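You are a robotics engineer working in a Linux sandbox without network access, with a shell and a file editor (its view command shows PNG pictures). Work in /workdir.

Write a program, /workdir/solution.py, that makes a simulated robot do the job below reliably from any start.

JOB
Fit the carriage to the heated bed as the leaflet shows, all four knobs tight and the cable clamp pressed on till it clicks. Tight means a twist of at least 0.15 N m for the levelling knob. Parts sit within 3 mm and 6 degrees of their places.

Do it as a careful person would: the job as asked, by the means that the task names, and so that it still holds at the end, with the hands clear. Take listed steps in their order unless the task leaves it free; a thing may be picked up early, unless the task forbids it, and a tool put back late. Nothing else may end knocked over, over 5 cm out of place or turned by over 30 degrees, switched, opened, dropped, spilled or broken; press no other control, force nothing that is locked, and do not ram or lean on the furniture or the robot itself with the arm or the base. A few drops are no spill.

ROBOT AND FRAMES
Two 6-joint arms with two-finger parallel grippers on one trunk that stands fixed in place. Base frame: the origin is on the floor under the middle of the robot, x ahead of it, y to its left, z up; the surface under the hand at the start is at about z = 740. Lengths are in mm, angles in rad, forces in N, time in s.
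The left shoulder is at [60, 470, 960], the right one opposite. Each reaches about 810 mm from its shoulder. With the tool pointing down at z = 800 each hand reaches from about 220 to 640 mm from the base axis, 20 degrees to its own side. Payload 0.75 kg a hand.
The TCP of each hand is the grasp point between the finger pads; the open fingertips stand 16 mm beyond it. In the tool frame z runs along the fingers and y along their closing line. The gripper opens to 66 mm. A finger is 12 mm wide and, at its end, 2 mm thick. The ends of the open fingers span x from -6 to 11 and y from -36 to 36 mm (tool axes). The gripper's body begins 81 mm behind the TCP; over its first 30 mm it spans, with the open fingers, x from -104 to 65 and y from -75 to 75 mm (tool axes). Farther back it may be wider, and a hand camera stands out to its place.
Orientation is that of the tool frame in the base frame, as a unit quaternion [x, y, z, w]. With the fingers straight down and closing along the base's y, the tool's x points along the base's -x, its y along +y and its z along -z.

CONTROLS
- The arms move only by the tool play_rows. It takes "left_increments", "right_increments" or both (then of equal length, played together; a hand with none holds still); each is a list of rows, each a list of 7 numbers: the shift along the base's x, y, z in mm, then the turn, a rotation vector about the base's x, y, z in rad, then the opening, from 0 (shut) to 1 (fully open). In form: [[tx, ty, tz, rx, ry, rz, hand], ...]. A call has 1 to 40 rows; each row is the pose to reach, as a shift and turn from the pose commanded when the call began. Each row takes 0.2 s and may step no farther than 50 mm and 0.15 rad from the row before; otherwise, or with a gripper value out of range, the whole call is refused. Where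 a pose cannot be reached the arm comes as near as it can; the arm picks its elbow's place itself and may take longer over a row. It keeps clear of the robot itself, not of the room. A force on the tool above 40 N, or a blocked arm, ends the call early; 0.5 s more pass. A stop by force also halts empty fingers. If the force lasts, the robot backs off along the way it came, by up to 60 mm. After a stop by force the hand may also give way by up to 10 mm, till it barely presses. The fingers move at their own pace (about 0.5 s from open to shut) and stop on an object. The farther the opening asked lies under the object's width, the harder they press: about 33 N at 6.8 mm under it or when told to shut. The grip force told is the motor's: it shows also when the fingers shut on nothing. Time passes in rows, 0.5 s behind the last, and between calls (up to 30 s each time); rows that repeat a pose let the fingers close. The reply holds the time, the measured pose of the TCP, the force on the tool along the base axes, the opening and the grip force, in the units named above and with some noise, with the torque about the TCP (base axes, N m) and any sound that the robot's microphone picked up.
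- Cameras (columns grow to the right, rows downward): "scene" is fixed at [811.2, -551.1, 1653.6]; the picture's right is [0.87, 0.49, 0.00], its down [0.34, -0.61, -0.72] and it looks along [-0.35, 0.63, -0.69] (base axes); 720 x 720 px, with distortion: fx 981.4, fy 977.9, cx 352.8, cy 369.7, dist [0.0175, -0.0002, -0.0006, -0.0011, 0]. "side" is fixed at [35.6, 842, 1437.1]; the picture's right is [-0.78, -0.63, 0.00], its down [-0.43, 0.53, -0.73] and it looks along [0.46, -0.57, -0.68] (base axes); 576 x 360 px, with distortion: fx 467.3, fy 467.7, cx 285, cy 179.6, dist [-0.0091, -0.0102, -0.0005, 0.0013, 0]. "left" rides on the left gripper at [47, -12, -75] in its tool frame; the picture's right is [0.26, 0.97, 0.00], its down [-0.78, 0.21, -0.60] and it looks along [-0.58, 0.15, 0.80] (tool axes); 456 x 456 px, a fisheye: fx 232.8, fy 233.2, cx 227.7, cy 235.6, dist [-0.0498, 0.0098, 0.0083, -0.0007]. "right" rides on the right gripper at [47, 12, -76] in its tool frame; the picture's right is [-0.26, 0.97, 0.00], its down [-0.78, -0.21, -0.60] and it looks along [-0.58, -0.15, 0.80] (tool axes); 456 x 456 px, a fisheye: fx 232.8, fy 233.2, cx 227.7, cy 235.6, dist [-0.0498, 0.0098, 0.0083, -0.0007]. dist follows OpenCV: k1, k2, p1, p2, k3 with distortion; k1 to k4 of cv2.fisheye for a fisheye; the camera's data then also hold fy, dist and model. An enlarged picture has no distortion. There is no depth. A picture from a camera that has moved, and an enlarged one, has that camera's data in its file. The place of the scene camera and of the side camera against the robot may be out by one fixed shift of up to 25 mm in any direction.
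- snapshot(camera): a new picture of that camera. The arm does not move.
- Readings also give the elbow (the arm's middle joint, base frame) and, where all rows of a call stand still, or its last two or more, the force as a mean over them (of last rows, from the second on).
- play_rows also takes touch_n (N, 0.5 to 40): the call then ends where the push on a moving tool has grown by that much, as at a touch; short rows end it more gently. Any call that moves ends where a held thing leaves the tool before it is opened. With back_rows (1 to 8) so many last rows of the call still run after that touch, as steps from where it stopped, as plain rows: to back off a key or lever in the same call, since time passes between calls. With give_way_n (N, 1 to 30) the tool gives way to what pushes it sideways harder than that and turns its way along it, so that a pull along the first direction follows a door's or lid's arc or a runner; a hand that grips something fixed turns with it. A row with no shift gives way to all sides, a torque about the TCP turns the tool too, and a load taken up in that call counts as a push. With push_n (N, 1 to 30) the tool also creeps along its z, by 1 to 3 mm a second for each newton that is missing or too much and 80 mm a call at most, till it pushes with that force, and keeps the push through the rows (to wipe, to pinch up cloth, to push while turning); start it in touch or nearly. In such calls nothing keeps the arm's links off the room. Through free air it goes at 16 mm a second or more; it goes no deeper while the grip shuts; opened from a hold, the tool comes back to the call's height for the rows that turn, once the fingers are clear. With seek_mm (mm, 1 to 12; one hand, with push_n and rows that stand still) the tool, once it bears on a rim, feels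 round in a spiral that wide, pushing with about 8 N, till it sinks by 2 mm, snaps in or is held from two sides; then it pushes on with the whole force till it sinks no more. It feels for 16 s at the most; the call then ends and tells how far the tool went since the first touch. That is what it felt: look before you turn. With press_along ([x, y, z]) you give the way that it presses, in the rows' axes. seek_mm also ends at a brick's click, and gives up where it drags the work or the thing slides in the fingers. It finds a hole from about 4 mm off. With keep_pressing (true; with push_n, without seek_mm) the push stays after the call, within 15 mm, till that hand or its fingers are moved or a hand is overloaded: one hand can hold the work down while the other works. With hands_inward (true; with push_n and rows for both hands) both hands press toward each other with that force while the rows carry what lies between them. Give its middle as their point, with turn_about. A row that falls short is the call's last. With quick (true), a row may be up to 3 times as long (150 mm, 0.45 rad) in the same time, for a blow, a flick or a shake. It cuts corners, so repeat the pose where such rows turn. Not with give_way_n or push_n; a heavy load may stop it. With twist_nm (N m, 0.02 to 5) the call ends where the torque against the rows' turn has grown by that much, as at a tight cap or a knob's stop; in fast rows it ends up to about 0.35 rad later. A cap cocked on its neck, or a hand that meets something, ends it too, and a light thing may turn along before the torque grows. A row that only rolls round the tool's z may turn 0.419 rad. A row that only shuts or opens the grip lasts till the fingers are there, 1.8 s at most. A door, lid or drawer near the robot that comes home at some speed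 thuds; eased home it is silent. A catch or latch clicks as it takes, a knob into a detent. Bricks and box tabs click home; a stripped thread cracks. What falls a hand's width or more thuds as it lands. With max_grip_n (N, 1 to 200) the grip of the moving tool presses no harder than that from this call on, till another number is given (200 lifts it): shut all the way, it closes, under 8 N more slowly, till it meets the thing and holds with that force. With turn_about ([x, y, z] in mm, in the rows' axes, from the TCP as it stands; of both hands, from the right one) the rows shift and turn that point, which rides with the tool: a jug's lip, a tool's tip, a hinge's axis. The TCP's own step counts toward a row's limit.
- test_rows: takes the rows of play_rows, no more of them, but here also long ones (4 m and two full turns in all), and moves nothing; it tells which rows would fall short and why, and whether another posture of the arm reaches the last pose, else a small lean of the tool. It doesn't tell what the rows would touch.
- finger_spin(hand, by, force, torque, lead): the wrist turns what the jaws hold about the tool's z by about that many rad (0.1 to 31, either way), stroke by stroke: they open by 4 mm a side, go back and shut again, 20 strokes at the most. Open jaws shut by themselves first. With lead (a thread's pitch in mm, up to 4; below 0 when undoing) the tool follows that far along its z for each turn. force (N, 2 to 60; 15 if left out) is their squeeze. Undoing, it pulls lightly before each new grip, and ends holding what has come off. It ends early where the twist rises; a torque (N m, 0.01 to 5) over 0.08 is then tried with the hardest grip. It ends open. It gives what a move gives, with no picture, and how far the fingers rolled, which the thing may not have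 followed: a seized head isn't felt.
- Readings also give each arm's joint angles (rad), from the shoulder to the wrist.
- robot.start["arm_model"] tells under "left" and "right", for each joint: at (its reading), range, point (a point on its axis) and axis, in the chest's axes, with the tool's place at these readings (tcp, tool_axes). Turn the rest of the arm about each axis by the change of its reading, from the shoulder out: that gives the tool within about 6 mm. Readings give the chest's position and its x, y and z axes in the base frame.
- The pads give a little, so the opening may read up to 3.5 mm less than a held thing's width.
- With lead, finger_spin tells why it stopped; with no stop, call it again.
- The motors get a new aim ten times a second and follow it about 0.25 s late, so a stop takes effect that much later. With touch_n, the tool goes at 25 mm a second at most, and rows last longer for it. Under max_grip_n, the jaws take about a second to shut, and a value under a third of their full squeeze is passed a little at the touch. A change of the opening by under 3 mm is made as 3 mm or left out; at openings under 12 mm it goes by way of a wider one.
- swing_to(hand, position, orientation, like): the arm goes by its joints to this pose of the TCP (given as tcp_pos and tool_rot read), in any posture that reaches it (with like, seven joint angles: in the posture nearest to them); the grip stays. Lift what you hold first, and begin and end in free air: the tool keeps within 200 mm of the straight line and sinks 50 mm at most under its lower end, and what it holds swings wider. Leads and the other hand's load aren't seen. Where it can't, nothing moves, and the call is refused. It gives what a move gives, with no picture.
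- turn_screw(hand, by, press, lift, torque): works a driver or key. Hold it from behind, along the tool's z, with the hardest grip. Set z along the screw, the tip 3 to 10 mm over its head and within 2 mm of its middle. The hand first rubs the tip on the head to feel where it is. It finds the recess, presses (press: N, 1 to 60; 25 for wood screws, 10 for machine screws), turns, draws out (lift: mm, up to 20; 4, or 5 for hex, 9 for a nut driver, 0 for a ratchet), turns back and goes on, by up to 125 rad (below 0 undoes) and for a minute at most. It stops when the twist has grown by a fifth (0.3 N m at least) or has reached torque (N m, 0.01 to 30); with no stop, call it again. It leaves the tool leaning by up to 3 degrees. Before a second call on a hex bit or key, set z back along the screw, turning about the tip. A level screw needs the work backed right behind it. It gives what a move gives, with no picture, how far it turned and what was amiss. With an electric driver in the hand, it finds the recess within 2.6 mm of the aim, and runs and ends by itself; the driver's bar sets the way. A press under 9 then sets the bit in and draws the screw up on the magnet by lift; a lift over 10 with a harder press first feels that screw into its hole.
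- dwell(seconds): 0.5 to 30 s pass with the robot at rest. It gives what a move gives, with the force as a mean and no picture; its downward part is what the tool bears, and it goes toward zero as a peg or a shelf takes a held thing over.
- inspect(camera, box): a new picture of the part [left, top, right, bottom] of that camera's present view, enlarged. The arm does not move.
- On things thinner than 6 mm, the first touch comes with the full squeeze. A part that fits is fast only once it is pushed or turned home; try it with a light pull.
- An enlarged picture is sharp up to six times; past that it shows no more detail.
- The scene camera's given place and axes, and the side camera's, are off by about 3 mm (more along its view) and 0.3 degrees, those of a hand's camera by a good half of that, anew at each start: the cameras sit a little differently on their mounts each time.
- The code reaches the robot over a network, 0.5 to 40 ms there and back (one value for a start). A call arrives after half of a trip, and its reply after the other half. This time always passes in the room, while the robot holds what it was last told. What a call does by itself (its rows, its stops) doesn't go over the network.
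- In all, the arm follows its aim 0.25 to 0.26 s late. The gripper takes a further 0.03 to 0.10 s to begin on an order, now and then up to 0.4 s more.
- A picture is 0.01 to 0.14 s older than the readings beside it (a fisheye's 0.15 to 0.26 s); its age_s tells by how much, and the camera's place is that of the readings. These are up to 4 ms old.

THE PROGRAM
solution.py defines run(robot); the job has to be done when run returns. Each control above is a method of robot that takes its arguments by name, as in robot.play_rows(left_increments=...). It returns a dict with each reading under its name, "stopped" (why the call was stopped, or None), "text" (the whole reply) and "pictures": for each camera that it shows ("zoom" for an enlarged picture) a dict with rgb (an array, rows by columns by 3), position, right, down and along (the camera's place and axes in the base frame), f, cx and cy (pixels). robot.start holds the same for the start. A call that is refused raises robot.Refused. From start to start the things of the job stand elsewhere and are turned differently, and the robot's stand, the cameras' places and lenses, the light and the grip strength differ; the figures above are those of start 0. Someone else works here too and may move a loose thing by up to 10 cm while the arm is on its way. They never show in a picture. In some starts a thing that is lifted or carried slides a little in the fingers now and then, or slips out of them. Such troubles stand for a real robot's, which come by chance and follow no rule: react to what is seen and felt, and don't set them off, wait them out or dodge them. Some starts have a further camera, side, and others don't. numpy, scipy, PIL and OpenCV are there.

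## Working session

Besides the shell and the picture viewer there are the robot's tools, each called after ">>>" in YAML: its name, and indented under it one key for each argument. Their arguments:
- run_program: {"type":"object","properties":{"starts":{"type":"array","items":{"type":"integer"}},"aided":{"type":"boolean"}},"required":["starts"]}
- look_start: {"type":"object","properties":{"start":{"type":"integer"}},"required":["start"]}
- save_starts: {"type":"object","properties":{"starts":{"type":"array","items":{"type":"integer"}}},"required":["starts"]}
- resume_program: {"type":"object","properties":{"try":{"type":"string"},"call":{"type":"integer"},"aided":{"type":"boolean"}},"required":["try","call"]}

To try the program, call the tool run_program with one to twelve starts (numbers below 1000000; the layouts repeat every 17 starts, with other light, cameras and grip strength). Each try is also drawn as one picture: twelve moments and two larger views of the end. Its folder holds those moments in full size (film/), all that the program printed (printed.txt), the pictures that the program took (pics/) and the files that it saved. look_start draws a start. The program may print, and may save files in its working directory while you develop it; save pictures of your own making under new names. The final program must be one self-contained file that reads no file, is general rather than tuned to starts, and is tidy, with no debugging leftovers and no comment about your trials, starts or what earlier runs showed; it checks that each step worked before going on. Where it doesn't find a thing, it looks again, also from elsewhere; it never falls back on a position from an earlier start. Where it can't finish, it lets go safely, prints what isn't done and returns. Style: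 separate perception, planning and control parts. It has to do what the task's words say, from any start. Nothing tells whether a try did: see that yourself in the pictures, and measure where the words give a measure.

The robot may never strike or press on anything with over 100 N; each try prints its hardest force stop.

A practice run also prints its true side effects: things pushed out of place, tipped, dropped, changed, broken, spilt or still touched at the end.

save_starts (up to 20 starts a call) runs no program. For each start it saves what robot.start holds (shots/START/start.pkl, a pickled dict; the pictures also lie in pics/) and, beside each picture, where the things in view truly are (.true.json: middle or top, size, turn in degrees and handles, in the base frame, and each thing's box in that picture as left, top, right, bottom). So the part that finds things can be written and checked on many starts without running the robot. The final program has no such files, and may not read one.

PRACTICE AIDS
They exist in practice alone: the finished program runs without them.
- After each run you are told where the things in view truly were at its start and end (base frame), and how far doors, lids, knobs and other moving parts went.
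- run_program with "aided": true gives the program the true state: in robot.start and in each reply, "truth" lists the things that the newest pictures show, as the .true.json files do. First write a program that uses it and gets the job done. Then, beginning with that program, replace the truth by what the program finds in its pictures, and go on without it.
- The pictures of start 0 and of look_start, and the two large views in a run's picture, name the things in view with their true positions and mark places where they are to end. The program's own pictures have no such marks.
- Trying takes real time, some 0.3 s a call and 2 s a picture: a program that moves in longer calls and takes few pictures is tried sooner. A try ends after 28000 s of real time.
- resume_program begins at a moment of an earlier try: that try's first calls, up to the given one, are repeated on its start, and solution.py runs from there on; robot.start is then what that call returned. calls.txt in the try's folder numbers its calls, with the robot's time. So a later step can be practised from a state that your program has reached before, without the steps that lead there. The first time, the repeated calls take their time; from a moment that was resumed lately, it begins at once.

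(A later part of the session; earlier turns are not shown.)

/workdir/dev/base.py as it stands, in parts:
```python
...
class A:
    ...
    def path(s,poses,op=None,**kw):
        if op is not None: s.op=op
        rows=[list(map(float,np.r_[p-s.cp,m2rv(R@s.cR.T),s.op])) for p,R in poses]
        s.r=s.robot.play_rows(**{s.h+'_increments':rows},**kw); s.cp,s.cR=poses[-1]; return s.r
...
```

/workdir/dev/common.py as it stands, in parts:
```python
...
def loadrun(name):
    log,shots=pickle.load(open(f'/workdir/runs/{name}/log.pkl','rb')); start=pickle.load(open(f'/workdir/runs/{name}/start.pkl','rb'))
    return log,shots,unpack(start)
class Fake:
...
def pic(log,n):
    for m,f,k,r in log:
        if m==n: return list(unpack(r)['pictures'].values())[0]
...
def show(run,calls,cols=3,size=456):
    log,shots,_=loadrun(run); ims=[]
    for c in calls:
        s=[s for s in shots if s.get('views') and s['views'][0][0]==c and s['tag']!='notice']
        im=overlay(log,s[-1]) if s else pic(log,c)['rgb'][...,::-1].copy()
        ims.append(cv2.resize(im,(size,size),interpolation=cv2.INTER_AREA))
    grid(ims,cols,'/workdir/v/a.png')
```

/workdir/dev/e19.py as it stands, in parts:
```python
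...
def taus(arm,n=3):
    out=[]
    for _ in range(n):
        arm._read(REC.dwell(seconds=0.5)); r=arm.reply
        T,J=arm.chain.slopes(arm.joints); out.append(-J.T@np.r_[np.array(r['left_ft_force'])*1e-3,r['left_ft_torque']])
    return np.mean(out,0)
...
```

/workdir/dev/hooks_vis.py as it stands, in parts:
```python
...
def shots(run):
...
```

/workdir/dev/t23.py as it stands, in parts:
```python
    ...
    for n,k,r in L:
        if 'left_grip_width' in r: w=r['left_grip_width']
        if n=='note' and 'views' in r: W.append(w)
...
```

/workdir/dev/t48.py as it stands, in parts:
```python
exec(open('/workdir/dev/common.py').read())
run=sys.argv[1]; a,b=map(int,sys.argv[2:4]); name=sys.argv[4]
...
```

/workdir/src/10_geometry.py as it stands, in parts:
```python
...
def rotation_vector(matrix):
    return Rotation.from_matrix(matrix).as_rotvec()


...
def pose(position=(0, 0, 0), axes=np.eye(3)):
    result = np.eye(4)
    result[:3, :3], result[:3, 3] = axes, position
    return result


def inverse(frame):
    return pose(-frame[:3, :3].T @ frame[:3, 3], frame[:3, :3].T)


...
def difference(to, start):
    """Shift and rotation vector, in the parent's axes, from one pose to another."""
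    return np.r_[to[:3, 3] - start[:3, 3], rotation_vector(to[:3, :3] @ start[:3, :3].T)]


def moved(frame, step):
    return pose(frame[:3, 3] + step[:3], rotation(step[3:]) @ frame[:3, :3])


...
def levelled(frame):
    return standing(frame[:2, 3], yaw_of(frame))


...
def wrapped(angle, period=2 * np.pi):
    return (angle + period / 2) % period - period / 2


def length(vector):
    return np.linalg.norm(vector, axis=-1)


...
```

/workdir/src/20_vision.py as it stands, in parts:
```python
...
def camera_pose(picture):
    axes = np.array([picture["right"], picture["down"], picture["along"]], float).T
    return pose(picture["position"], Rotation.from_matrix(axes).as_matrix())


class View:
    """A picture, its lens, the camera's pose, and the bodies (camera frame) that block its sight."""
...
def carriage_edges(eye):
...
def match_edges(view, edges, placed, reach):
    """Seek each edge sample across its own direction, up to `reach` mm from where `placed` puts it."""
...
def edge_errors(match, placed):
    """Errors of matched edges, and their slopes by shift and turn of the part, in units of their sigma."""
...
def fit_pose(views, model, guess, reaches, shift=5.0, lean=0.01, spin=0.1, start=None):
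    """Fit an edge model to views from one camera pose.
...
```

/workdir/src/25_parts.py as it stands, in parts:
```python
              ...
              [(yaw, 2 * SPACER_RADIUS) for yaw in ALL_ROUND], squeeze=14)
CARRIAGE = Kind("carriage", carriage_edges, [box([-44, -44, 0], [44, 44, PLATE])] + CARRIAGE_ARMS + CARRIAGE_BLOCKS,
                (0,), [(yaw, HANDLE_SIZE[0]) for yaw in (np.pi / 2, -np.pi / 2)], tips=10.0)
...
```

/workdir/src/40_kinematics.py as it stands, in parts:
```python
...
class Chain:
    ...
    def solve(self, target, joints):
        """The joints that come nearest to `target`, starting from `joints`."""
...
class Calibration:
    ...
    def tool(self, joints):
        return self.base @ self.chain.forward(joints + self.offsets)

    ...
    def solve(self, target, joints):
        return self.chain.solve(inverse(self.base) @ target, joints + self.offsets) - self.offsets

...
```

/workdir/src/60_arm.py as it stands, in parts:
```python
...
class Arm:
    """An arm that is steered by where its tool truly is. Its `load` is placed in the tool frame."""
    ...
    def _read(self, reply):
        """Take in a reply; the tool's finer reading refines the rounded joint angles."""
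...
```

View /workdir/v/a.png

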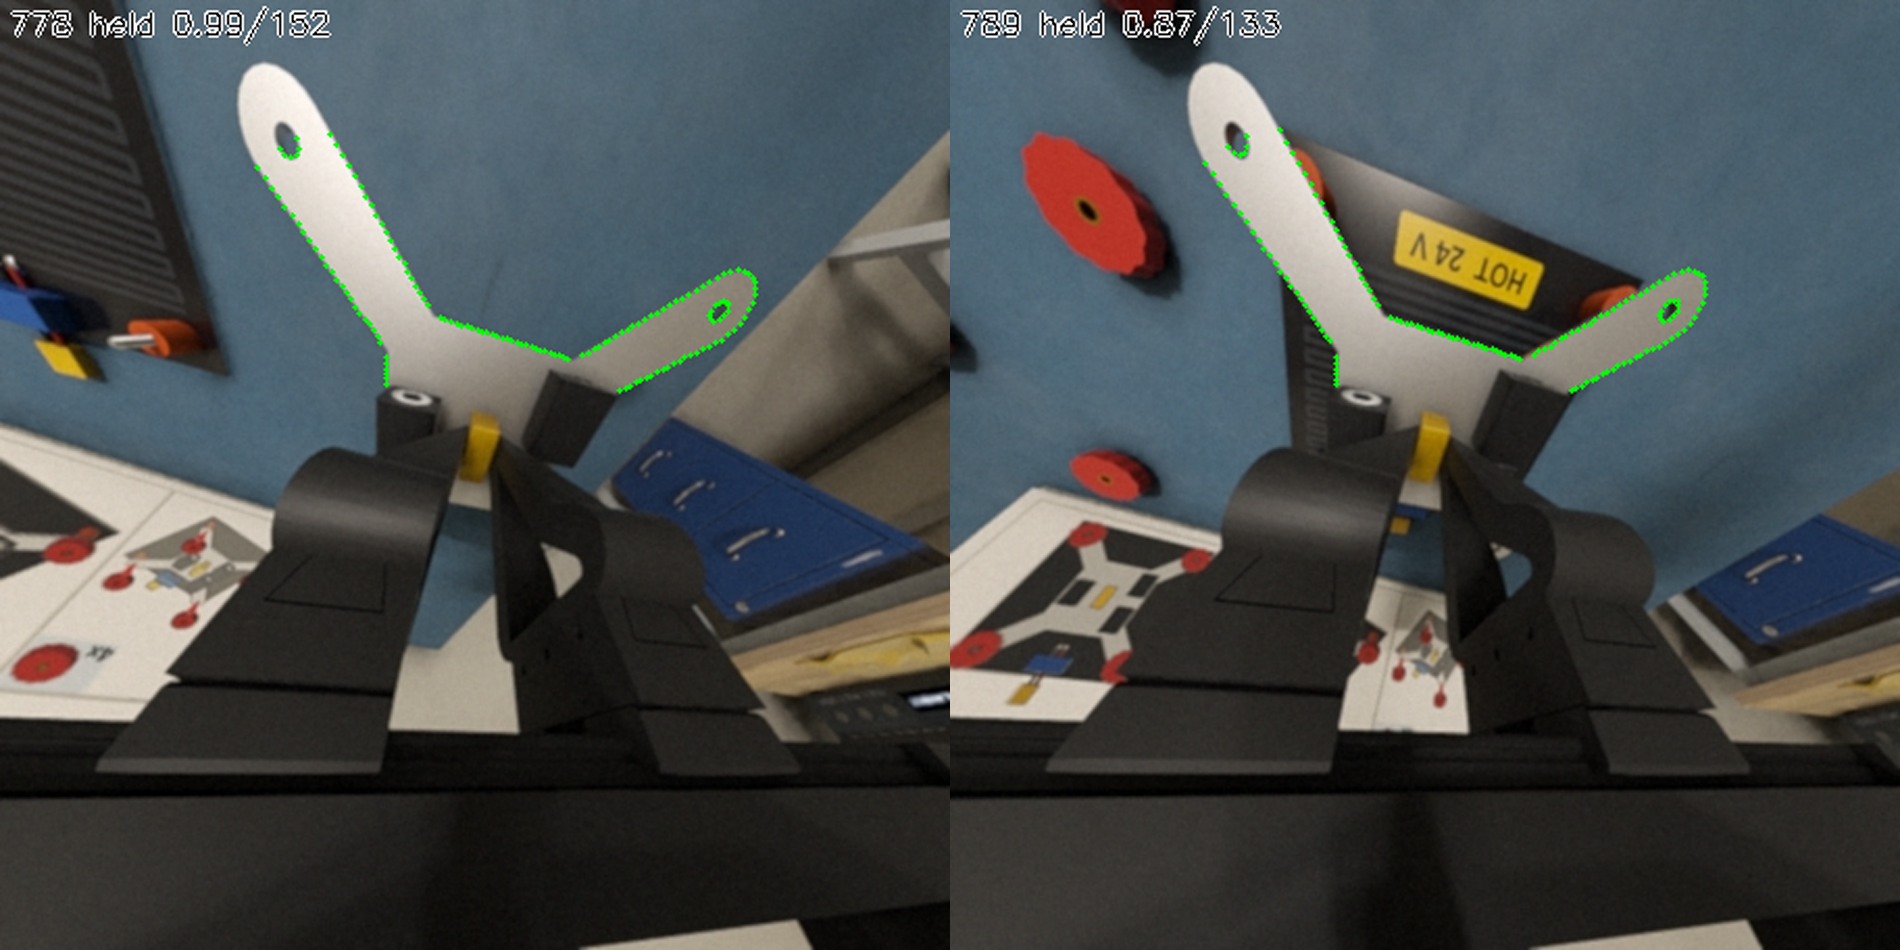

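```bash
cd /workdir && cat > dev/t49.py <<'E'
exec(open('/workdir/dev/common.py').read())
import os
for run in sorted(os.listdir('runs')):
    if not os.path.exists(f'runs/{run}/log.pkl') or run<'022': continue
    try: log,shots,start=loadrun(run)
    except Exception as e: continue
    P={n:r for n,f,k,r in log}; G=None
    for s in shots:
        if s['tag']=='held' and s['kind']=='carriage':
            c,C,B=s['views'][0]; z=View(pic(log,c),C,B)
            pf=pic(log,c-1); pz=pic(log,c)
            v=View(pf,C,B)
            if G is None: G=inverse(C)@s['guess']; print(run,'zoom f',pz['f'],pz['cx'],pz['cy'],'axes diff',difference(camera_pose(pz),camera_pose(pf)))
            g=C@G
            out='%d lean(guess) %s'%(c,rotation_vector(g[:3,:3]@levelled(g)[:3,:3].T)[:2]*57)
            out+=' T%s '%[t['tilt'] for t in P[c].get('truth',[]) if 'carr' in t['name']]
            for views in ([z],[v]):
                f=fit_pose(views,carriage_edges,g,[5,3,2,1,.6],3,.03,.1); d=difference(inverse(g)@f.pose,np.eye(4))
                out+='| %.2f/%3d %s sd %s'%(f.share,f.count,d*[1,1,1,57,57,57],np.sqrt(np.diag(f.spread))[3:]*57)
            print(out)
            if s['n']>shots[[id(x) for x in shots].index(id(s))]['n']+1e9: break
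E
python3 dev/t49.py | awk '/zoom/{n=0} n++<4'
```

```text
026_start29 zoom f 106.3 227.8 227.8 axes diff [ 0.   0.   0.1  0.  -0.  -0. ]
1768 lean(guess) [0.14 0.88] T[0] | 1.00/143 [-1.2   1.11  0.69  0.22  0.34 -0.13] sd [0.29 0.12 0.1 ]| 1.00/143 [-1.42  1.16  0.29  0.39  0.17 -0.1 ] sd [0.24 0.11 0.08]
1773 lean(guess) [-0.42  0.55] T[0] | 1.00/143 [-1.08  1.2   0.5   0.54  0.44 -0.13] sd [0.29 0.12 0.1 ]| 1.00/143 [-1.27  1.23 -0.07  0.86  0.29 -0.1 ] sd [0.24 0.11 0.08]
1779 lean(guess) [-0.47  0.38] T[1] | 1.00/143 [-1.1   1.18  0.59  0.42  0.35 -0.13] sd [0.29 0.12 0.1 ]| 1.00/143 [-1.27  1.22  0.02  0.76  0.22 -0.1 ] sd [0.24 0.1  0.08]
027_start29 zoom f 106.3 227.8 227.8 axes diff [ 0.  0.  0. -0. -0. -0.]
509 lean(guess) [0.07 0.54] T[0] | 1.00/144 [-0.09  0.67  0.79 -0.29  0.2  -0.13] sd [0.3  0.12 0.1 ]| 1.00/144 [-0.35  0.74  0.36 -0.07 -0.   -0.13] sd [0.25 0.11 0.08]
514 lean(guess) [ 0.57 -0.29] T[3] | 1.00/145 [ 0.06  1.2  -4.4   1.71 -0.02 -0.09] sd [0.3  0.12 0.1 ]| 1.00/145 [-0.13  1.26 -4.99  2.07 -0.13 -0.07] sd [0.25 0.11 0.08]
520 lean(guess) [0.15 1.44] T[1] | 1.00/145 [ 0.05  1.19 -4.37  1.67 -0.04 -0.09] sd [0.3  0.12 0.1 ]| 1.00/145 [-0.1   1.23 -4.9   1.96 -0.19 -0.05] sd [0.25 0.11 0.09]
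031_start18 zoom f 106.3 227.8 227.8 axes diff [ 0.   0.   0.1  0.  -0.   0. ]
520 lean(guess) [ 0.01 -0.33] T[0] | 0.84/120 [-0.57 -0.18  0.18  0.81 -0.51  0.15] sd [0.54 0.15 0.13]| 0.86/123 [-0.31 -0.2  -0.41  0.6  -0.24  0.19] sd [0.46 0.12 0.11]
524 lean(guess) [1.26 0.62] T[1] | 0.91/130 [-0.72 -0.23  0.93  1.29 -0.79  0.17] sd [0.45 0.13 0.13]| 0.97/139 [-0.37 -0.22 -0.03  0.8  -0.43  0.19] sd [0.37 0.11 0.11]
530 lean(guess) [1.29 1.41] T[2] | 0.89/126 [-0.73 -0.25  0.84  1.03 -1.    0.14] sd [0.46 0.13 0.13]| 0.94/135 [-0.41 -0.23 -0.11  0.6  -0.58  0.17] sd [0.37 0.11 0.11]
031_start23 zoom f 106.3 227.8 227.8 axes diff [0. 0. 0. 0. 0. 0.]
778 lean(guess) [0.46 0.18] T[0] | 0.99/152 [-0.66  0.43  1.86  2.25 -0.67  0.21] sd [0.34 0.11 0.12]| 1.00/153 [-0.33  0.41  0.72  1.47 -0.52  0.17] sd [0.29 0.1  0.1 ]
783 lean(guess) [0.24 2.66] T[2] | 0.89/136 [-0.74  0.36  2.3   2.37 -0.97  0.16] sd [0.39 0.13 0.13]| 0.94/144 [-0.41  0.35  0.94  1.46 -0.75  0.15] sd [0.32 0.11 0.11]
789 lean(guess) [0.54 3.39] T[3] | 0.87/133 [-0.74  0.27  2.43  2.35 -1.14  0.14] sd [0.4  0.13 0.13]| 0.92/140 [-0.44  0.32  0.99  1.4  -0.9   0.12] sd [0.33 0.11 0.1 ]
```

```bash
cd /workdir && cat > dev/t50.py <<'E'
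exec(open('/workdir/dev/common.py').read())
import os
def refit(v,g,f,bloat,lean=.03):
    placed=inverse(v.pose)@f.pose; exp=inverse(v.pose)@g
    prior=np.zeros((7,7)); prior[:3,:3]=np.eye(3)/9; prior[3:6,3:6]=exp[:3,:3]@np.diag(np.array([lean,lean,.1])**-2.)@exp[:3,:3].T; prior[6,6]=bloat**-2
    m=match_edges(v,carriage_edges(inverse(placed)[:3,3]),placed,.8); b=0
    for it in range(8):
        e,J=edge_errors(m,placed); J=np.c_[J,1/m.sigmas]; e=e-b/m.sigmas
        w=m.found/(1+(e/2.5)**2)**2
        H=J.T@(J*w[:,None])/4+prior; d=np.linalg.solve(H,J.T@(w*e)/4+prior@np.r_[difference(exp,placed),-b]); placed=moved(placed,d[:6]); b+=d[6]
    return v.pose@placed,b,np.sqrt(np.diag(np.linalg.inv(H))),np.sqrt((w*e*e).sum()/w.sum())
for run in ['026_start29','027_start29','031_start18','031_start23']:
    log,shots,start=loadrun(run); P={n:r for n,f,k,r in log}; G=None; k=0
    for s in shots:
        if s['tag']=='held' and s['kind']=='carriage' and k<3:
            k+=1; c,C,B=s['views'][0]; v=View(pic(log,c-1),C,B)
            if G is None: G=inverse(C)@s['guess']; print(run)
            g=C@G; f=fit_pose([v],carriage_edges,g,[5,3,2,1,.6],3,.03,.1); out='%d '%c
            for bloat,lean in ((1e-4,.03),(1,.03),(1,.008)):
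                F,b,sd,rms=refit(v,g,f,bloat,lean); out+='| %s b %.2f sd %.2f rms %.2f'%(difference(inverse(g)@F,np.eye(4))*[1,1,1,57,57,57],b,sd[3]*57,rms)
            print(out)
E
python3 dev/t50.py
```

```text
026_start29
1768 | [-1.42  1.16  0.29  0.39  0.17 -0.1 ] b -0.00 sd 0.24 rms 0.58| [-1.26  1.08 -0.29  0.72  0.17 -0.04] b -0.18 sd 0.27 rms 0.43| [-1.32  1.08 -0.1   0.53  0.11 -0.06] b -0.16 sd 0.23 rms 0.45
1773 | [-1.27  1.23 -0.07  0.86  0.29 -0.1 ] b -0.00 sd 0.24 rms 0.54| [-1.12  1.15 -0.61  1.15  0.3  -0.05] b -0.17 sd 0.27 rms 0.43| [-1.22  1.15 -0.29  0.85  0.2  -0.08] b -0.13 sd 0.23 rms 0.47
1779 | [-1.27  1.22  0.02  0.76  0.22 -0.09] b -0.00 sd 0.24 rms 0.53| [-1.14  1.15 -0.44  1.01  0.23 -0.05] b -0.14 sd 0.27 rms 0.44| [-1.23  1.16 -0.16  0.75  0.15 -0.07] b -0.11 sd 0.23 rms 0.47
027_start29
509 | [-0.35  0.74  0.36 -0.07  0.   -0.13] b -0.00 sd 0.25 rms 0.62| [-0.17  0.63 -0.31  0.29 -0.   -0.05] b -0.21 sd 0.27 rms 0.44| [-0.19  0.63 -0.23  0.22 -0.02 -0.06] b -0.20 sd 0.24 rms 0.45
514 | [-0.12  1.26 -4.99  2.06 -0.13 -0.07] b -0.00 sd 0.25 rms 0.54| [-0.    1.2  -5.42  2.3  -0.13 -0.02] b -0.12 sd 0.28 rms 0.46| [-0.21  1.22 -4.62  1.64 -0.26 -0.09] b -0.03 sd 0.25 rms 0.62
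520 | [-0.1   1.23 -4.9   1.96 -0.19 -0.05] b -0.00 sd 0.25 rms 0.58| [ 0.04  1.17 -5.43  2.24 -0.19  0.01] b -0.15 sd 0.28 rms 0.48| [-0.16  1.18 -4.67  1.61 -0.32 -0.06] b -0.06 sd 0.25 rms 0.63
031_start18
520 | [-0.31 -0.2  -0.41  0.6  -0.24  0.18] b -0.00 sd 0.46 rms 0.71| [-0.3  -0.08 -1.12  0.33 -0.06  0.22] b -0.29 sd 0.43 rms 0.41| [-0.28 -0.08 -1.27  0.18 -0.08  0.2 ] b -0.30 sd 0.32 rms 0.41
524 | [-0.37 -0.22 -0.04  0.8  -0.42  0.19] b -0.00 sd 0.37 rms 0.77| [-0.26 -0.13 -1.03  0.22 -0.32  0.15] b -0.28 sd 0.38 rms 0.63| [-0.23 -0.13 -1.13  0.14 -0.29  0.14] b -0.29 sd 0.29 rms 0.64
530 | [-0.41 -0.23 -0.11  0.61 -0.59  0.17] b -0.00 sd 0.37 rms 0.72| [-0.28 -0.13 -0.97  0.27 -0.32  0.17] b -0.28 sd 0.38 rms 0.63| [-0.25 -0.12 -1.11  0.17 -0.28  0.17] b -0.30 sd 0.29 rms 0.63
031_start23
778 | [-0.33  0.41  0.72  1.47 -0.5   0.17] b -0.00 sd 0.29 rms 0.71| [-0.25  0.54 -0.37  0.77 -0.44  0.13] b -0.28 sd 0.31 rms 0.44| [-0.21  0.54 -0.66  0.52 -0.43  0.11] b -0.31 sd 0.26 rms 0.46
783 | [-0.4   0.35  0.92  1.44 -0.75  0.15] b -0.00 sd 0.32 rms 0.78| [-0.27  0.48 -0.26  0.75 -0.63  0.1 ] b -0.30 sd 0.34 rms 0.69| [-0.2   0.49 -0.63  0.47 -0.58  0.07] b -0.34 sd 0.27 rms 0.71
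789 | [-0.44  0.32  1.    1.4  -0.9   0.12] b -0.00 sd 0.33 rms 0.79| [-0.29  0.45 -0.09  0.83 -0.69  0.09] b -0.29 sd 0.34 rms 0.71| [-0.2   0.46 -0.52  0.5  -0.63  0.06] b -0.33 sd 0.28 rms 0.74
```

```bash
cd /workdir && python3 -c "
exec(open('/workdir/dev/common.py').read())
show('031_start23',[533,564,668,395,294,461],3,600)"
```

```text
(no output)
```

View /workdir/v/a.png

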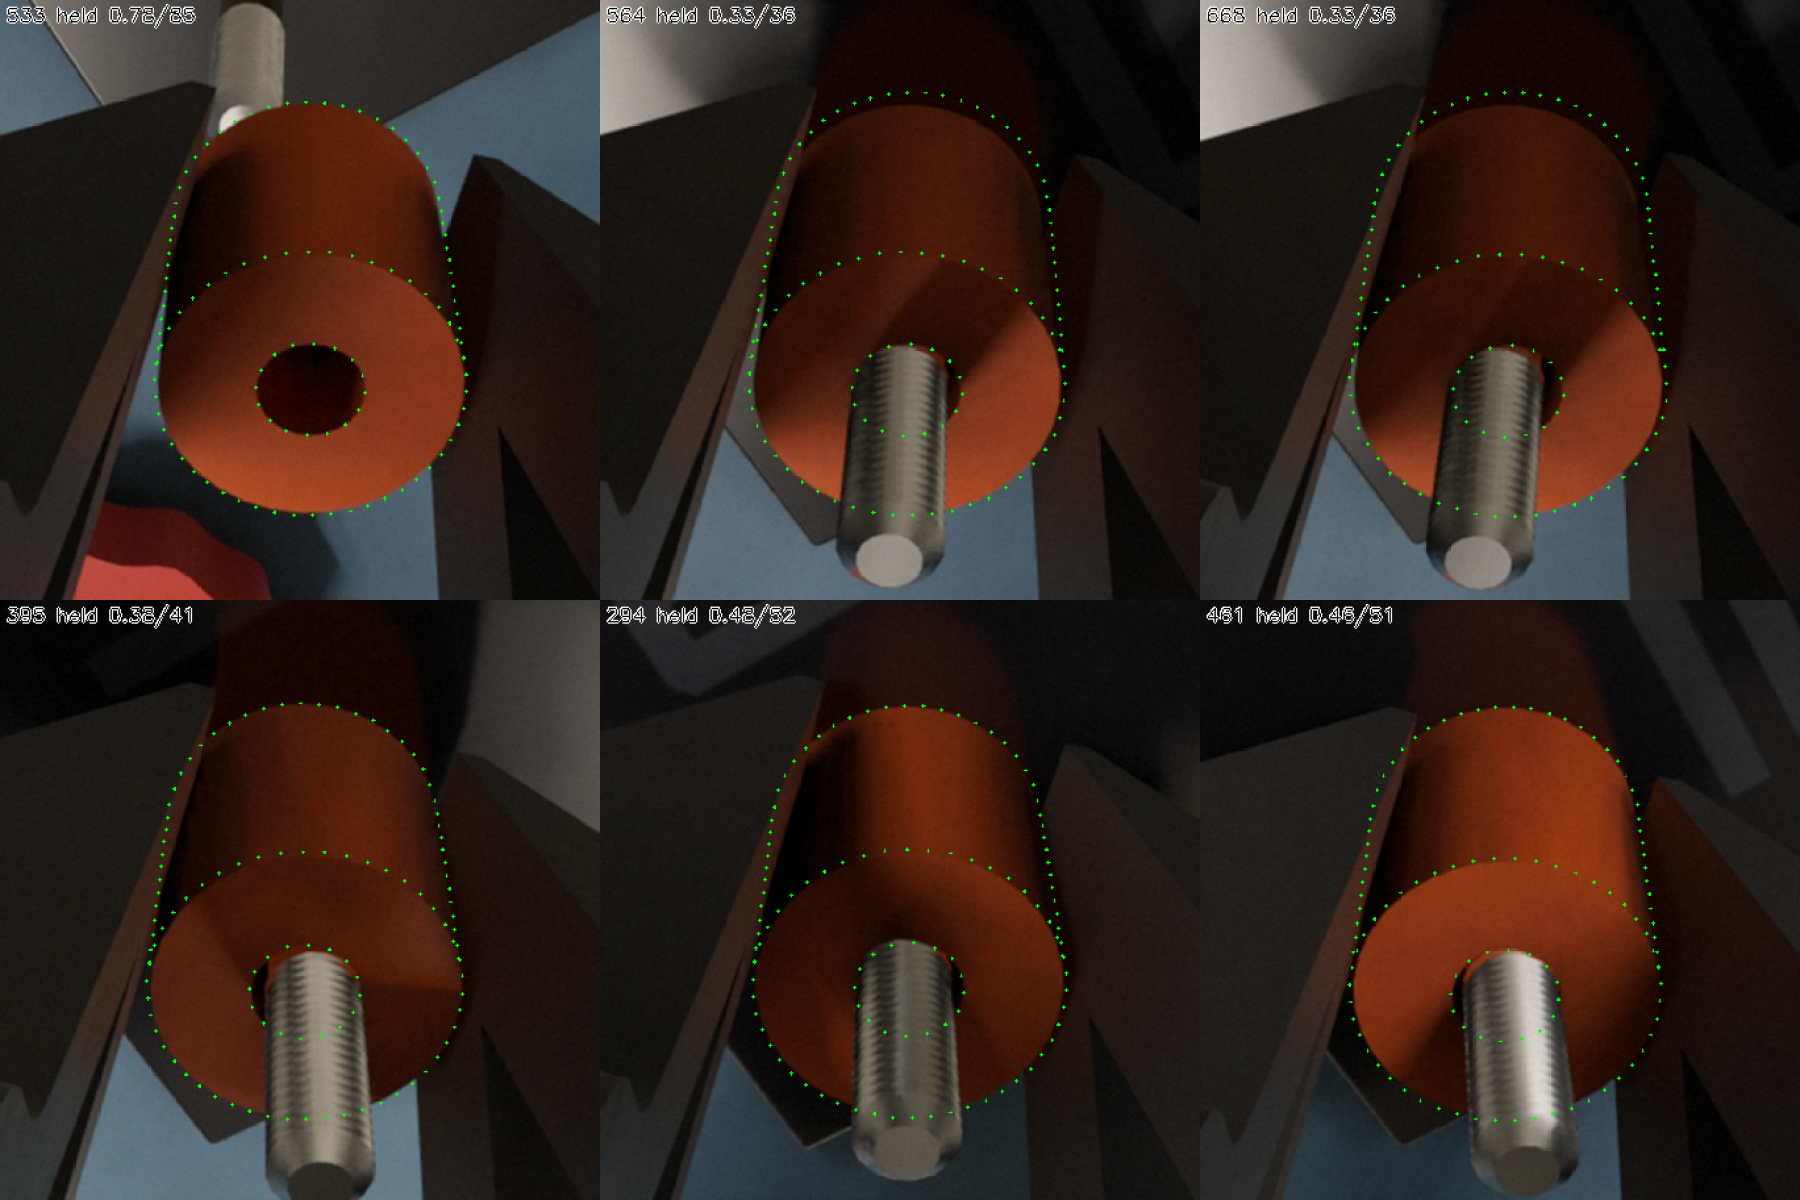

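```bash
cd /workdir && cat > dev/t51.py <<'E'
exec(open('/workdir/dev/common.py').read())
run=sys.argv[1]; log,shots,start=loadrun(run); last=None
T=open(f'runs/{run}/trace.txt').read().splitlines()
for n,f,k,r in log:
    b=[t for t in r.get('truth') or [] if 'heated' in t['name']]
    if b and f=='snapshot':
        cur=np.r_[b[0]['centre'][:2],b[0]['yaw']]
        if last is not None and (length(cur[:2]-last[0][:2])>=2 or abs(cur[2]-last[0][2])>=2):
            ev=[' '.join(l.split()[2:5]) for l in T if last[1]<=int(l[1:].split()[0])<=n and not any(w in l for w in('standing','held','bed ','sight'))]
            print(last[1],n,last[0],cur-last[0],ev[-4:])
        last=cur,n
E
python3 dev/t51.py 031_start23; echo; python3 dev/t51.py 031_start18; grep -E "roll|=====|thread|TROUB" runs/031_start18/trace.txt | cut -c1-130
```

```text
1295 1303 [467. 304. -85.] [6. 6. 4.] ['settle 0 [-0.13', 'gripped left 36.1', "! play_rows {'twist_nm':", 'roll False (0.2,)']

1298 1306 [512. 296. -95.] [ 0.  2. -1.] ['settle 0 [', 'gripped left 36.3', "! play_rows {'twist_nm':", 'roll False (0.2,)']
[59 112]===== carry_out 0 cable clamp T(516,291,758 y-94 t0)
[195 282]  thread 21 end [ 0.16 0.23 4.51 -0.46 -0.61 0.41 1.62] at entry [ 0.32 -0.15 0.43 -0.95]
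[234 314]===== carry_out 1 spacer T(517,291,758 y-94 t0)
[276 364]  thread 13 end [ 0.42 -0.32 4.19 0.01 -0.99 -0.3 -0.74] at entry [-0.3 0.01 -0.3 0.89]
[297 381]===== carry_out 2 spacer T(516,291,758 y-94 t0)
[348 436]  thread 23 end [ 1.12 -0.44 4.2 -0.84 -2.22 -0.11 0.78] at entry [-0.27 0.69 -0.57 -0.42]
[368 452]===== carry_out 3 spacer T(516,291,758 y-94 t0)
[415 511]  thread 18 end [ 1.05 -0.48 4.85 0.17 -1.67 -0.37 0.17] at entry [-0.12 0.15 -0.36 0.23]
[435 527]===== carry_out 4 spacer T(516,291,758 y-94 t0)
[483 581]  thread 17 end [ 1.24 -0.18 5.16 -0.48 -1.55 -0.06 -0.01] at entry [-0.02 -0.5 0.27 -0.85]
[503 597]===== carry_out 5 carriage T(517,291,758 y-94 t0)
[546 643]  thread 16 end [-1.04 0.29 -2.44 -0.22 -1.46 -0.09 4.54]
[582 668]  thread 21 end [-0.48 0.1 -1.36 -0.21 -0.86 -0.11 4.87]
[625 697]  thread 29 end [ 0.64 0.07 4.24 -0.62 -1.54 -0.04 -1.24] at entry [-1.24 0.74 -0.24 -3.42]
[642 710]===== carry_out 6 knob T(518,289,758 y-94 t0)
[687 757]  thread 16 end [ 1.06 -0.46 4.46 -0.94 -1.17 0.24 0.54] at entry [-0.11 -0.17 0.13 1.28]
[714 782]  roll True (0.4,) -2.74 w 35.2 T 0.08 lag -5.8
[723 795]  roll True (0.4,) -2.74 w 36.3 T 0.09 lag -7.6
[730 806]  roll True (0.4,) -2.74 w 35.2 T 0.02 lag -8.1
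[737 816]  roll True (0.4,) -2.74 w 36.3 T 0.1 lag -9.5
[759 841]  roll True (0.4,) -2.75 w 35.2 T 0.06 lag -2.8
[770 856]  roll True (0.4,) -2.74 w 36.3 T 0.03 lag -4.8
[779 872]  roll True (0.2,) -2.74 w 35.2 T 0.07 lag -6.0
[796 893]  roll False (0.2,) -0.32 w 35.2 T 0.03 lag -1.3
[813 908]  roll False (0.2,) -0.41 w 35.2 T 0.13 lag -7.0
[818 912]===== carry_out 7 knob T(519,288,758 y-94 t0)
[866 963]  thread 14 end [ 1.54 -0.26 4.88 -0.37 -1.59 0.23 -0.9 ] at entry [0.2 0.13 0.23 0.18]
[888 985]  roll True (0.4,) -2.74 w 36.3 T -0.05 lag -5.3
[895 996]  roll True (0.4,) -2.75 w 35.2 T 0.01 lag -4.2
[902 1007]  roll True (0.4,) -2.74 w 36.3 T 0.04 lag -9.2
[912 1020]  roll True (0.4,) -2.74 w 35.2 T 0.09 lag -9.3
[919 1034]  roll True (0.2,) -2.74 w 36.3 T 0.09 lag -9.2
[926 1047]  roll True (0.2,) -2.74 w 35.2 T -0.02 lag -4.4
[934 1063]  roll False (0.2,) -2.54 w 36.3 T 0.05 lag -2.8
[946 1076]  roll False (0.2,) 2.48 w 35.6 T 0.03 lag -5.2
[951 1080]===== carry_out 8 knob T(517,289,758 y-94 t0)
[1007 1136]  thread 28 end [ 0.68 -0.33 4.59 -0.38 -1.09 0.23 1.06] at entry [0.07 0.35 0.29 0.36]
[1032 1160]  roll True (0.4,) -2.74 w 35.2 T 0.01 lag -5.4
[1039 1171]  roll True (0.4,) -2.75 w 36.3 T 0.07 lag -4.3
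[1047 1182]  roll True (0.4,) -2.74 w 35.2 T 0.08 lag -7.5
[1062 1202]  roll True (0.4,) -2.75 w 36.3 T 0.05 lag -4.5
[1070 1213]  roll True (0.4,) -2.74 w 35.2 T 0.05 lag -7.8
[1079 1229]  roll True (0.2,) -2.75 w 36.3 T 0.04 lag -2.8
[1106 1261]  roll True (0.2,) -2.74 w 35.2 T 0.06 lag -7.5
[1119 1276]  roll False (0.2,) 0.98 w 35.2 T 0.01 lag -3.7
[1133 1288]  roll False (0.2,) 0.89 w 35.2 T 0.0 lag -4.1
[1138 1292]===== carry_out 9 knob T(515,293,758 y-93 t0)
[1185 1342]  thread 17 end [ 1.41 -0.88 4.1 -0.74 -1.68 -0.16 -0.16] at entry [ 0.18 -0.03 -0.14 -0.34]
[1215 1375]  roll True (0.4,) -2.74 w 35.6 T 0.11 lag -5.2
[1224 1388]  roll True (0.4,) -2.74 w 35.6 T 0.11 lag -7.4
[1244 1410]  roll True (0.4,) -2.74 w 35.4 T 0.03 lag -11.3
[1270 1441]  roll True (0.2,) -2.74 w 35.9 T 0.1 lag -11.2
[1277 1455]  roll True (0.2,) -2.74 w 35.2 T 0.08 lag -5.7
[1284 1469]  roll True (0.2,) -2.74 w 35.9 T 0.11 lag -8.9
[1295 1486]  roll False (0.2,) -2.71 w 35.2 T 0.02 lag -0.6
[1303 1496]  roll False (0.2,) 2.44 w 34.5 T -0.02 lag -4.9
```

```bash
cd /workdir && cat > dev/t52.py <<'E'
exec(open('/workdir/dev/common.py').read())
run=sys.argv[1]; log,shots,start=loadrun(run); arm=Arm(Fake(start),'left')
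stops=[n for n,f,k,r in log if 'twist_nm' in k and r.get('stopped')]
L={n:(f,k,r) for n,f,k,r in log}
def tr(n,way,near):
    while not (L[n][0]=='snapshot' and L[n][2].get('truth')): n+=way
    T=L[n][2]['truth']; kb=min([t for t in T if 'knob' in t['name']],key=lambda t:length(np.array(t['centre'][:2])-near)); b=[t for t in T if 'heated' in t['name']][0]
    return kb['yaw'],b['yaw'],kb['centre'],b['centre']
for n in stops:
    J=[]
    for m in (n-2,n-1,n,n+1,n+2):
        arm._read(L[m][2]); J.append(arm.joints[5])
    near=arm.tool[:2,3]; a,b=tr(n,-1,near),tr(n,1,near)
    print(n,L[n][2]['stopped'][11:18],'j5',np.array(J)*57.3,'hand %.0f'%((J[-1]-J[0])*57.3),'knob %.0f bed %.0f'%(wrapped(b[0]-a[0],360),b[1]-a[1]),np.subtract(b[2],a[2]),np.subtract(b[3],a[3]),'T',[L[m][2]['left_ft_torque'][2] for m in (n-1,n,n+1,n+2)],'w',L[n-1][2]['left_grip_width'],L[n][2]['left_grip_width'])
print(L[stops[0]][2]['text']); print([t for t in L[stops[0]+4][2]['truth'] if 'knob' in t['name']][0])
E
python3 dev/t52.py 031_start23; python3 dev/t52.py 031_start18 | head -8
```

```text
1151 row 15  j5 [157.29 157.5    2.13   2.27   2.27] hand -155 knob -155 bed 1 [0. 0. 0.] [1. 0. 0.] T [-0.06, -0.34, 0.02, 0.01] w 35.2 35.2
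795 row 17  j5 [157.3  157.3  -18.29 -18.22 -18.21] hand -176 knob -163 bed 0 [0. 0. 0.] [ 0. -1.  0.] T [-0.04, -0.33, 0.03, 0.0] w 36.3 35.2
812 row 3 ( j5 [-18.28 -18.28 -24.12 -23.71 -23.89] hand -6 knob -5 bed 0 [0. 0. 0.] [0. 0. 0.] T [0.05, -0.34, 0.13, 0.07] w 35.2 35.2
933 row 28  j5 [ 157.27  157.52 -145.58 -145.42 -145.58] hand -303 knob 57 bed 0 [ 0.  0. -1.] [0. 0. 0.] T [-0.01, -0.2, 0.05, 0.03] w 36.3 36.3
945 row 3 ( j5 [157.52 157.62 141.93 142.22 141.99] hand -16 knob -7 bed 0 [0. 0. 0.] [0. 0. 0.] T [-0.03, -0.28, 0.03, 0.02] w 36.3 35.6
1118 row 10  j5 [157.52 157.42  55.99  56.2   56.21] hand -101 knob -90 bed -1 [1. 0. 0.] [1. 0. 0.] T [0.02, -0.32, 0.01, -0.04] w 36.3 35.2
1132 row 3 ( j5 [56.2  55.92 50.6  50.83 50.82] hand -5 knob -4 bed 0 [0. 0. 0.] [0. 0. 0.] T [0.0, -0.37, 0.0, 0.01] w 35.2 35.2
1294 row 29  j5 [ 157.3   157.29 -155.53 -155.49 -155.63] hand -313 knob 53 bed -1 [-1.  1. -1.] [0. 1. 0.] T [0.04, -0.04, 0.02, -0.04] w 35.4 35.2
1302 row 3 ( j5 [157.42 157.64 139.29 139.57 138.9 ] hand -19 knob 0 bed -1 [-1.  5.  0.] [0. 2. 0.] T [0.0, -0.37, -0.02, -0.02] w 36.3 34.5Traceback (most recent call last):
  File "/workdir/dev/t52.py", line 12, in <module>
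    arm._read(L[m][2]); J.append(arm.joints[5])
    ~~~~~~~~~^^^^^^^^^
  File "sol", line 1079, in _read
KeyError: 'left_grip_width'
```

```bash
cd /workdir && sed -i 's/        arm._read(L\[m\]\[2\]); J.append/        "left_grip_width" in L[m][2] and arm._read(L[m][2]); J.append/' dev/t52.py && python3 dev/t52.py 031_start23; python3 - <<'E'
exec(open('/workdir/dev/common.py').read())
log,shots,start=loadrun('031_start23')
for n,f,k,r in log:
    if 1292<=n<=1304: print(n,f,{a:(b if 'incr' not in a else len(b)) for a,b in k.items() if a not in('position','orientation','like')},r.get('clock'),r.get('left_tcp_pos'),r.get('left_grip_width'),r.get('left_ft_force'),r.get('left_ft_torque'),r.get('left_joint angles'))
E
```

```text
1151 row 15  j5 [157.29 157.5    2.13   2.27   2.27] hand -155 knob -155 bed 1 [0. 0. 0.] [1. 0. 0.] T [-0.06, -0.34, 0.02, 0.01] w 35.2 35.2
1158 row 3 ( j5 [ 2.27  2.27 -4.94 -4.68 -4.99] hand -7 knob -7 bed 0 [1. 1. 0.] [0. 1. 0.] T [0.06, -0.39, 0.05, 0.03] w 35.2 35.2
1291 row 28  j5 [ 157.22  157.22 -148.24 -148.01 -148.01] hand -305 knob 55 bed 0 [ 0.  0. -1.] [-1.  1.  0.] T [-0.02, -0.31, 0.02, -0.01] w 36.1 36.1
1299 row 3 ( j5 [157.62 157.65 146.91 147.19 147.19] hand -10 knob -12 bed 4 [1. 0. 0.] [6. 6. 0.] T [-0.01, -0.43, 0.05, 0.0] w 36.1 36.1
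1473 row 8 ( j5 [157.12 157.29  76.79  77.11  76.79] hand -80 knob -79 bed 0 [0. 0. 0.] [0. 0. 0.] T [-0.1, -0.36, 0.04, 0.03] w 36.1 36.1
1483 row 3 ( j5 [76.78 76.77 68.93 69.22 68.91] hand -8 knob -5 bed 0 [ 0. -1.  0.] [0. 0. 0.] T [-0.03, -0.34, 0.01, 0.02] w 36.1 36.1
1638 row 28  j5 [ 157.6   157.6  -143.98 -143.7  -144.  ] hand -302 knob 58 bed 1 [ 0.  0. -1.] [0. 0. 0.] T [0.0, -0.33, 0.03, 0.06] w 35.4 35.4
1646 row 3 ( j5 [157.25 157.41 152.55 153.09 152.82] hand -4 knob -5 bed -1 [0. 0. 0.] [0. 0. 0.] T [0.01, -0.34, 0.15, 0.06] w 35.2 35.2
clock: 1212.8
left_tcp_pos: [536.5, 236.7, 789.2]
left_tool_rot: [0.192, 0.981, -0.017, -0.004]
left_ft_force: [-8.9, 3.6, -0.2]
left_ft_torque: [0.12, -0.5, -0.34]
left_grip_width: 35.2
left_grasp_force: 32.2
left_joint angles: [0.442, 0.824, 0.0, 1.199, 0.038, 1.119, 0.037]
left_elbow: [296.0, 359.0, 1120.1]
right_tcp_pos: [243.9, -408.1, 1022.4]
right_tool_rot: [-0.018, 1.0, -0.011, -0.002]
right_ft_force: [0.4, 0.0, 0.5]
right_ft_torque: [0.03, 0.02, 0.03]
right_grip_width: 51.4
right_grasp_force: 0.2
right_joint angles: [0.346, -0.538, 0.0, 2.196, -0.019, 1.494, 0.311]
right_elbow: [-36.0, -505.0, 1248.0]
left joints allow a turn about the tool's z of: [2.967, -2.967]
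chest position: [0.0, -0.0, 960.1]
chest axes: [[1.0, 0.0, 0.0], [0.0, 1.0, 0.0], [0.0, 0.0, 1.0]]
stopped in row 15 (left hand): the torque grew by the amount asked; the commanded pose is now the measured one
{'name': 'levelling knob', 'centre': [536.0, 235.0, 772.0], 'size': [37.0, 37.0, 14.0], 'yaw': -153.0, 'tilt': 0, 'foot_top_z': [765.0, 779.0]}
1292 swing_to {'hand': 'left'} 1393.3 [376.7, 369.3, 788.4] 36.1 [-9.6, 2.6, -0.5] [-0.23, -0.57, 0.02] [0.293, 0.318, 0.0, 2.171, 0.037, 0.656, -2.583]
1293 play_rows {'left_increments': 3} 1395.5 [376.7, 369.3, 788.3] 50.2 [3.3, -1.1, 1.0] [0.14, 0.4, -0.01] [0.293, 0.318, 0.0, 2.171, 0.037, 0.654, -2.583]
1294 dwell {'seconds': 0.5} 1396.5 [376.6, 369.3, 788.2] 50.2 [4.2, -1.7, 0.8] [0.1, 0.34, 0.0] [0.295, 0.318, 0.0, 2.171, 0.037, 0.654, -2.583]
1295 snapshot {'camera': 'left'} None None None None None None
1296 inspect {'camera': 'left', 'box': [176, 153, 282, 259]} None None None None None None
1297 play_rows {'left_increments': 15} 1400.1 [376.3, 369.6, 788.5] 50.2 [-1.0, 0.8, -1.6] [-0.05, 0.13, 0.05] [0.295, 0.318, 0.0, 2.171, 0.035, 0.658, 2.751]
1298 play_rows {'left_increments': 3, 'max_grip_n': 200} 1401.4 [376.5, 369.4, 788.5] 36.1 [4.4, -0.2, 0.0] [-0.31, 0.62, -0.01] [0.295, 0.318, 0.0, 2.171, 0.035, 0.656, 2.751]
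1299 play_rows {'left_increments': 29, 'twist_nm': 0.22} 1402.4 [376.7, 369.3, 788.6] 36.1 [-1.3, -1.2, 0.0] [0.09, -0.38, -0.43] [0.291, 0.318, 0.0, 2.171, 0.044, 0.656, 2.564]
1300 swing_to {'hand': 'left'} 1403.2 [376.7, 369.3, 788.6] 36.1 [-8.3, 2.4, -0.2] [-0.09, -0.66, 0.05] [0.291, 0.318, 0.0, 2.171, 0.044, 0.658, 2.569]
1301 play_rows {'left_increments': 3} 1405.1 [376.7, 369.3, 788.5] 50.1 [4.2, -0.6, 1.3] [0.1, 0.36, 0.0] [0.291, 0.318, 0.0, 2.171, 0.044, 0.656, 2.569]
1302 dwell {'seconds': 0.5} 1406.1 [376.5, 369.3, 788.4] 50.1 [5.1, -1.2, 0.8] [0.09, 0.36, 0.01] [0.291, 0.318, 0.0, 2.171, 0.044, 0.654, 2.569]
1303 snapshot {'camera': 'left'} None None None None None None
1304 inspect {'camera': 'left', 'box': [176, 152, 282, 257]} None None None None None None
```

```bash
cd /workdir && ls -l --time-style=full-iso runs/031_start18 runs/031_start23 | cut -c30-120; python3 - <<'E'
exec(open('/workdir/dev/common.py').read())
from collections import Counter
log,shots,start=loadrun('031_start18')
print(Counter(f for n,f,k,r in log)); print(Counter(f for n,f,k,r in log if r['pictures']))
t=Counter(); last=0
for n,f,k,r in log:
    if 'clock' in r:
        key=f+(' %d'%min(len(k.get('left_increments',k.get('right_increments'))),5) if f=='play_rows' else '')
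        t[key]+=r['clock']-last; t[key+' n']+=1; last=r['clock']
print(sorted(t.items()))
E
```

```text
8207 1970-01-01 00:00:00.000000000 +0000 calls.txt
4096 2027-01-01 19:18:31.042945596 +0000 film
1735 1970-01-01 00:00:00.000000000 +0000 film.png
8590 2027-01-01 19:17:51.506943929 +0000 log.pkl
0480 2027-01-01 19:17:42.316633059 +0000 pics
  47 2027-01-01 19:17:51.517749560 +0000 printed.txt
4808 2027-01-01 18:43:31.285728009 +0000 solution.py
6572 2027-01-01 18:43:31.899573218 +0000 start.pkl
4905 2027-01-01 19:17:51.517614090 +0000 states.pkl
7071 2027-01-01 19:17:51.517749560 +0000 trace.txt



6057 1970-01-01 00:00:00.000000000 +0000 calls.txt
4096 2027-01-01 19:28:01.534969659 +0000 film
5808 1970-01-01 00:00:00.000000000 +0000 film.png
0242 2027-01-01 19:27:16.266967750 +0000 log.pkl
4576 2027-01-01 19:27:04.967681608 +0000 pics
 121 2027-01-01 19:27:16.276216827 +0000 printed.txt
4808 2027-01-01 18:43:33.826857139 +0000 solution.py
2205 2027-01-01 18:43:34.434742921 +0000 start.pkl
4905 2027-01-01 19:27:16.276096497 +0000 states.pkl
2409 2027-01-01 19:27:16.276216827 +0000 trace.txt
Counter({'play_rows': 656, 'swing_to': 261, 'dwell': 134, 'snapshot': 134, 'inspect': 125, 'start': 1})
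Counter({'snapshot': 134, 'inspect': 125, 'start': 1})
[('dwell', 136.59999999999997), ('dwell n', 134), ('play_rows 1', 0.700000000000017), ('play_rows 1 n', 1), ('play_rows 2', 258.4000000000012), ('play_rows 2 n', 281), ('play_rows 3', 179.29999999999788), ('play_rows 3 n', 140), ('play_rows 4', 59.00000000000102), ('play_rows 4 n', 43), ('play_rows 5', 684.5), ('play_rows 5 n', 191), ('start', 0.0), ('start n', 1), ('swing_to', 192.4999999999999), ('swing_to n', 261)]
```

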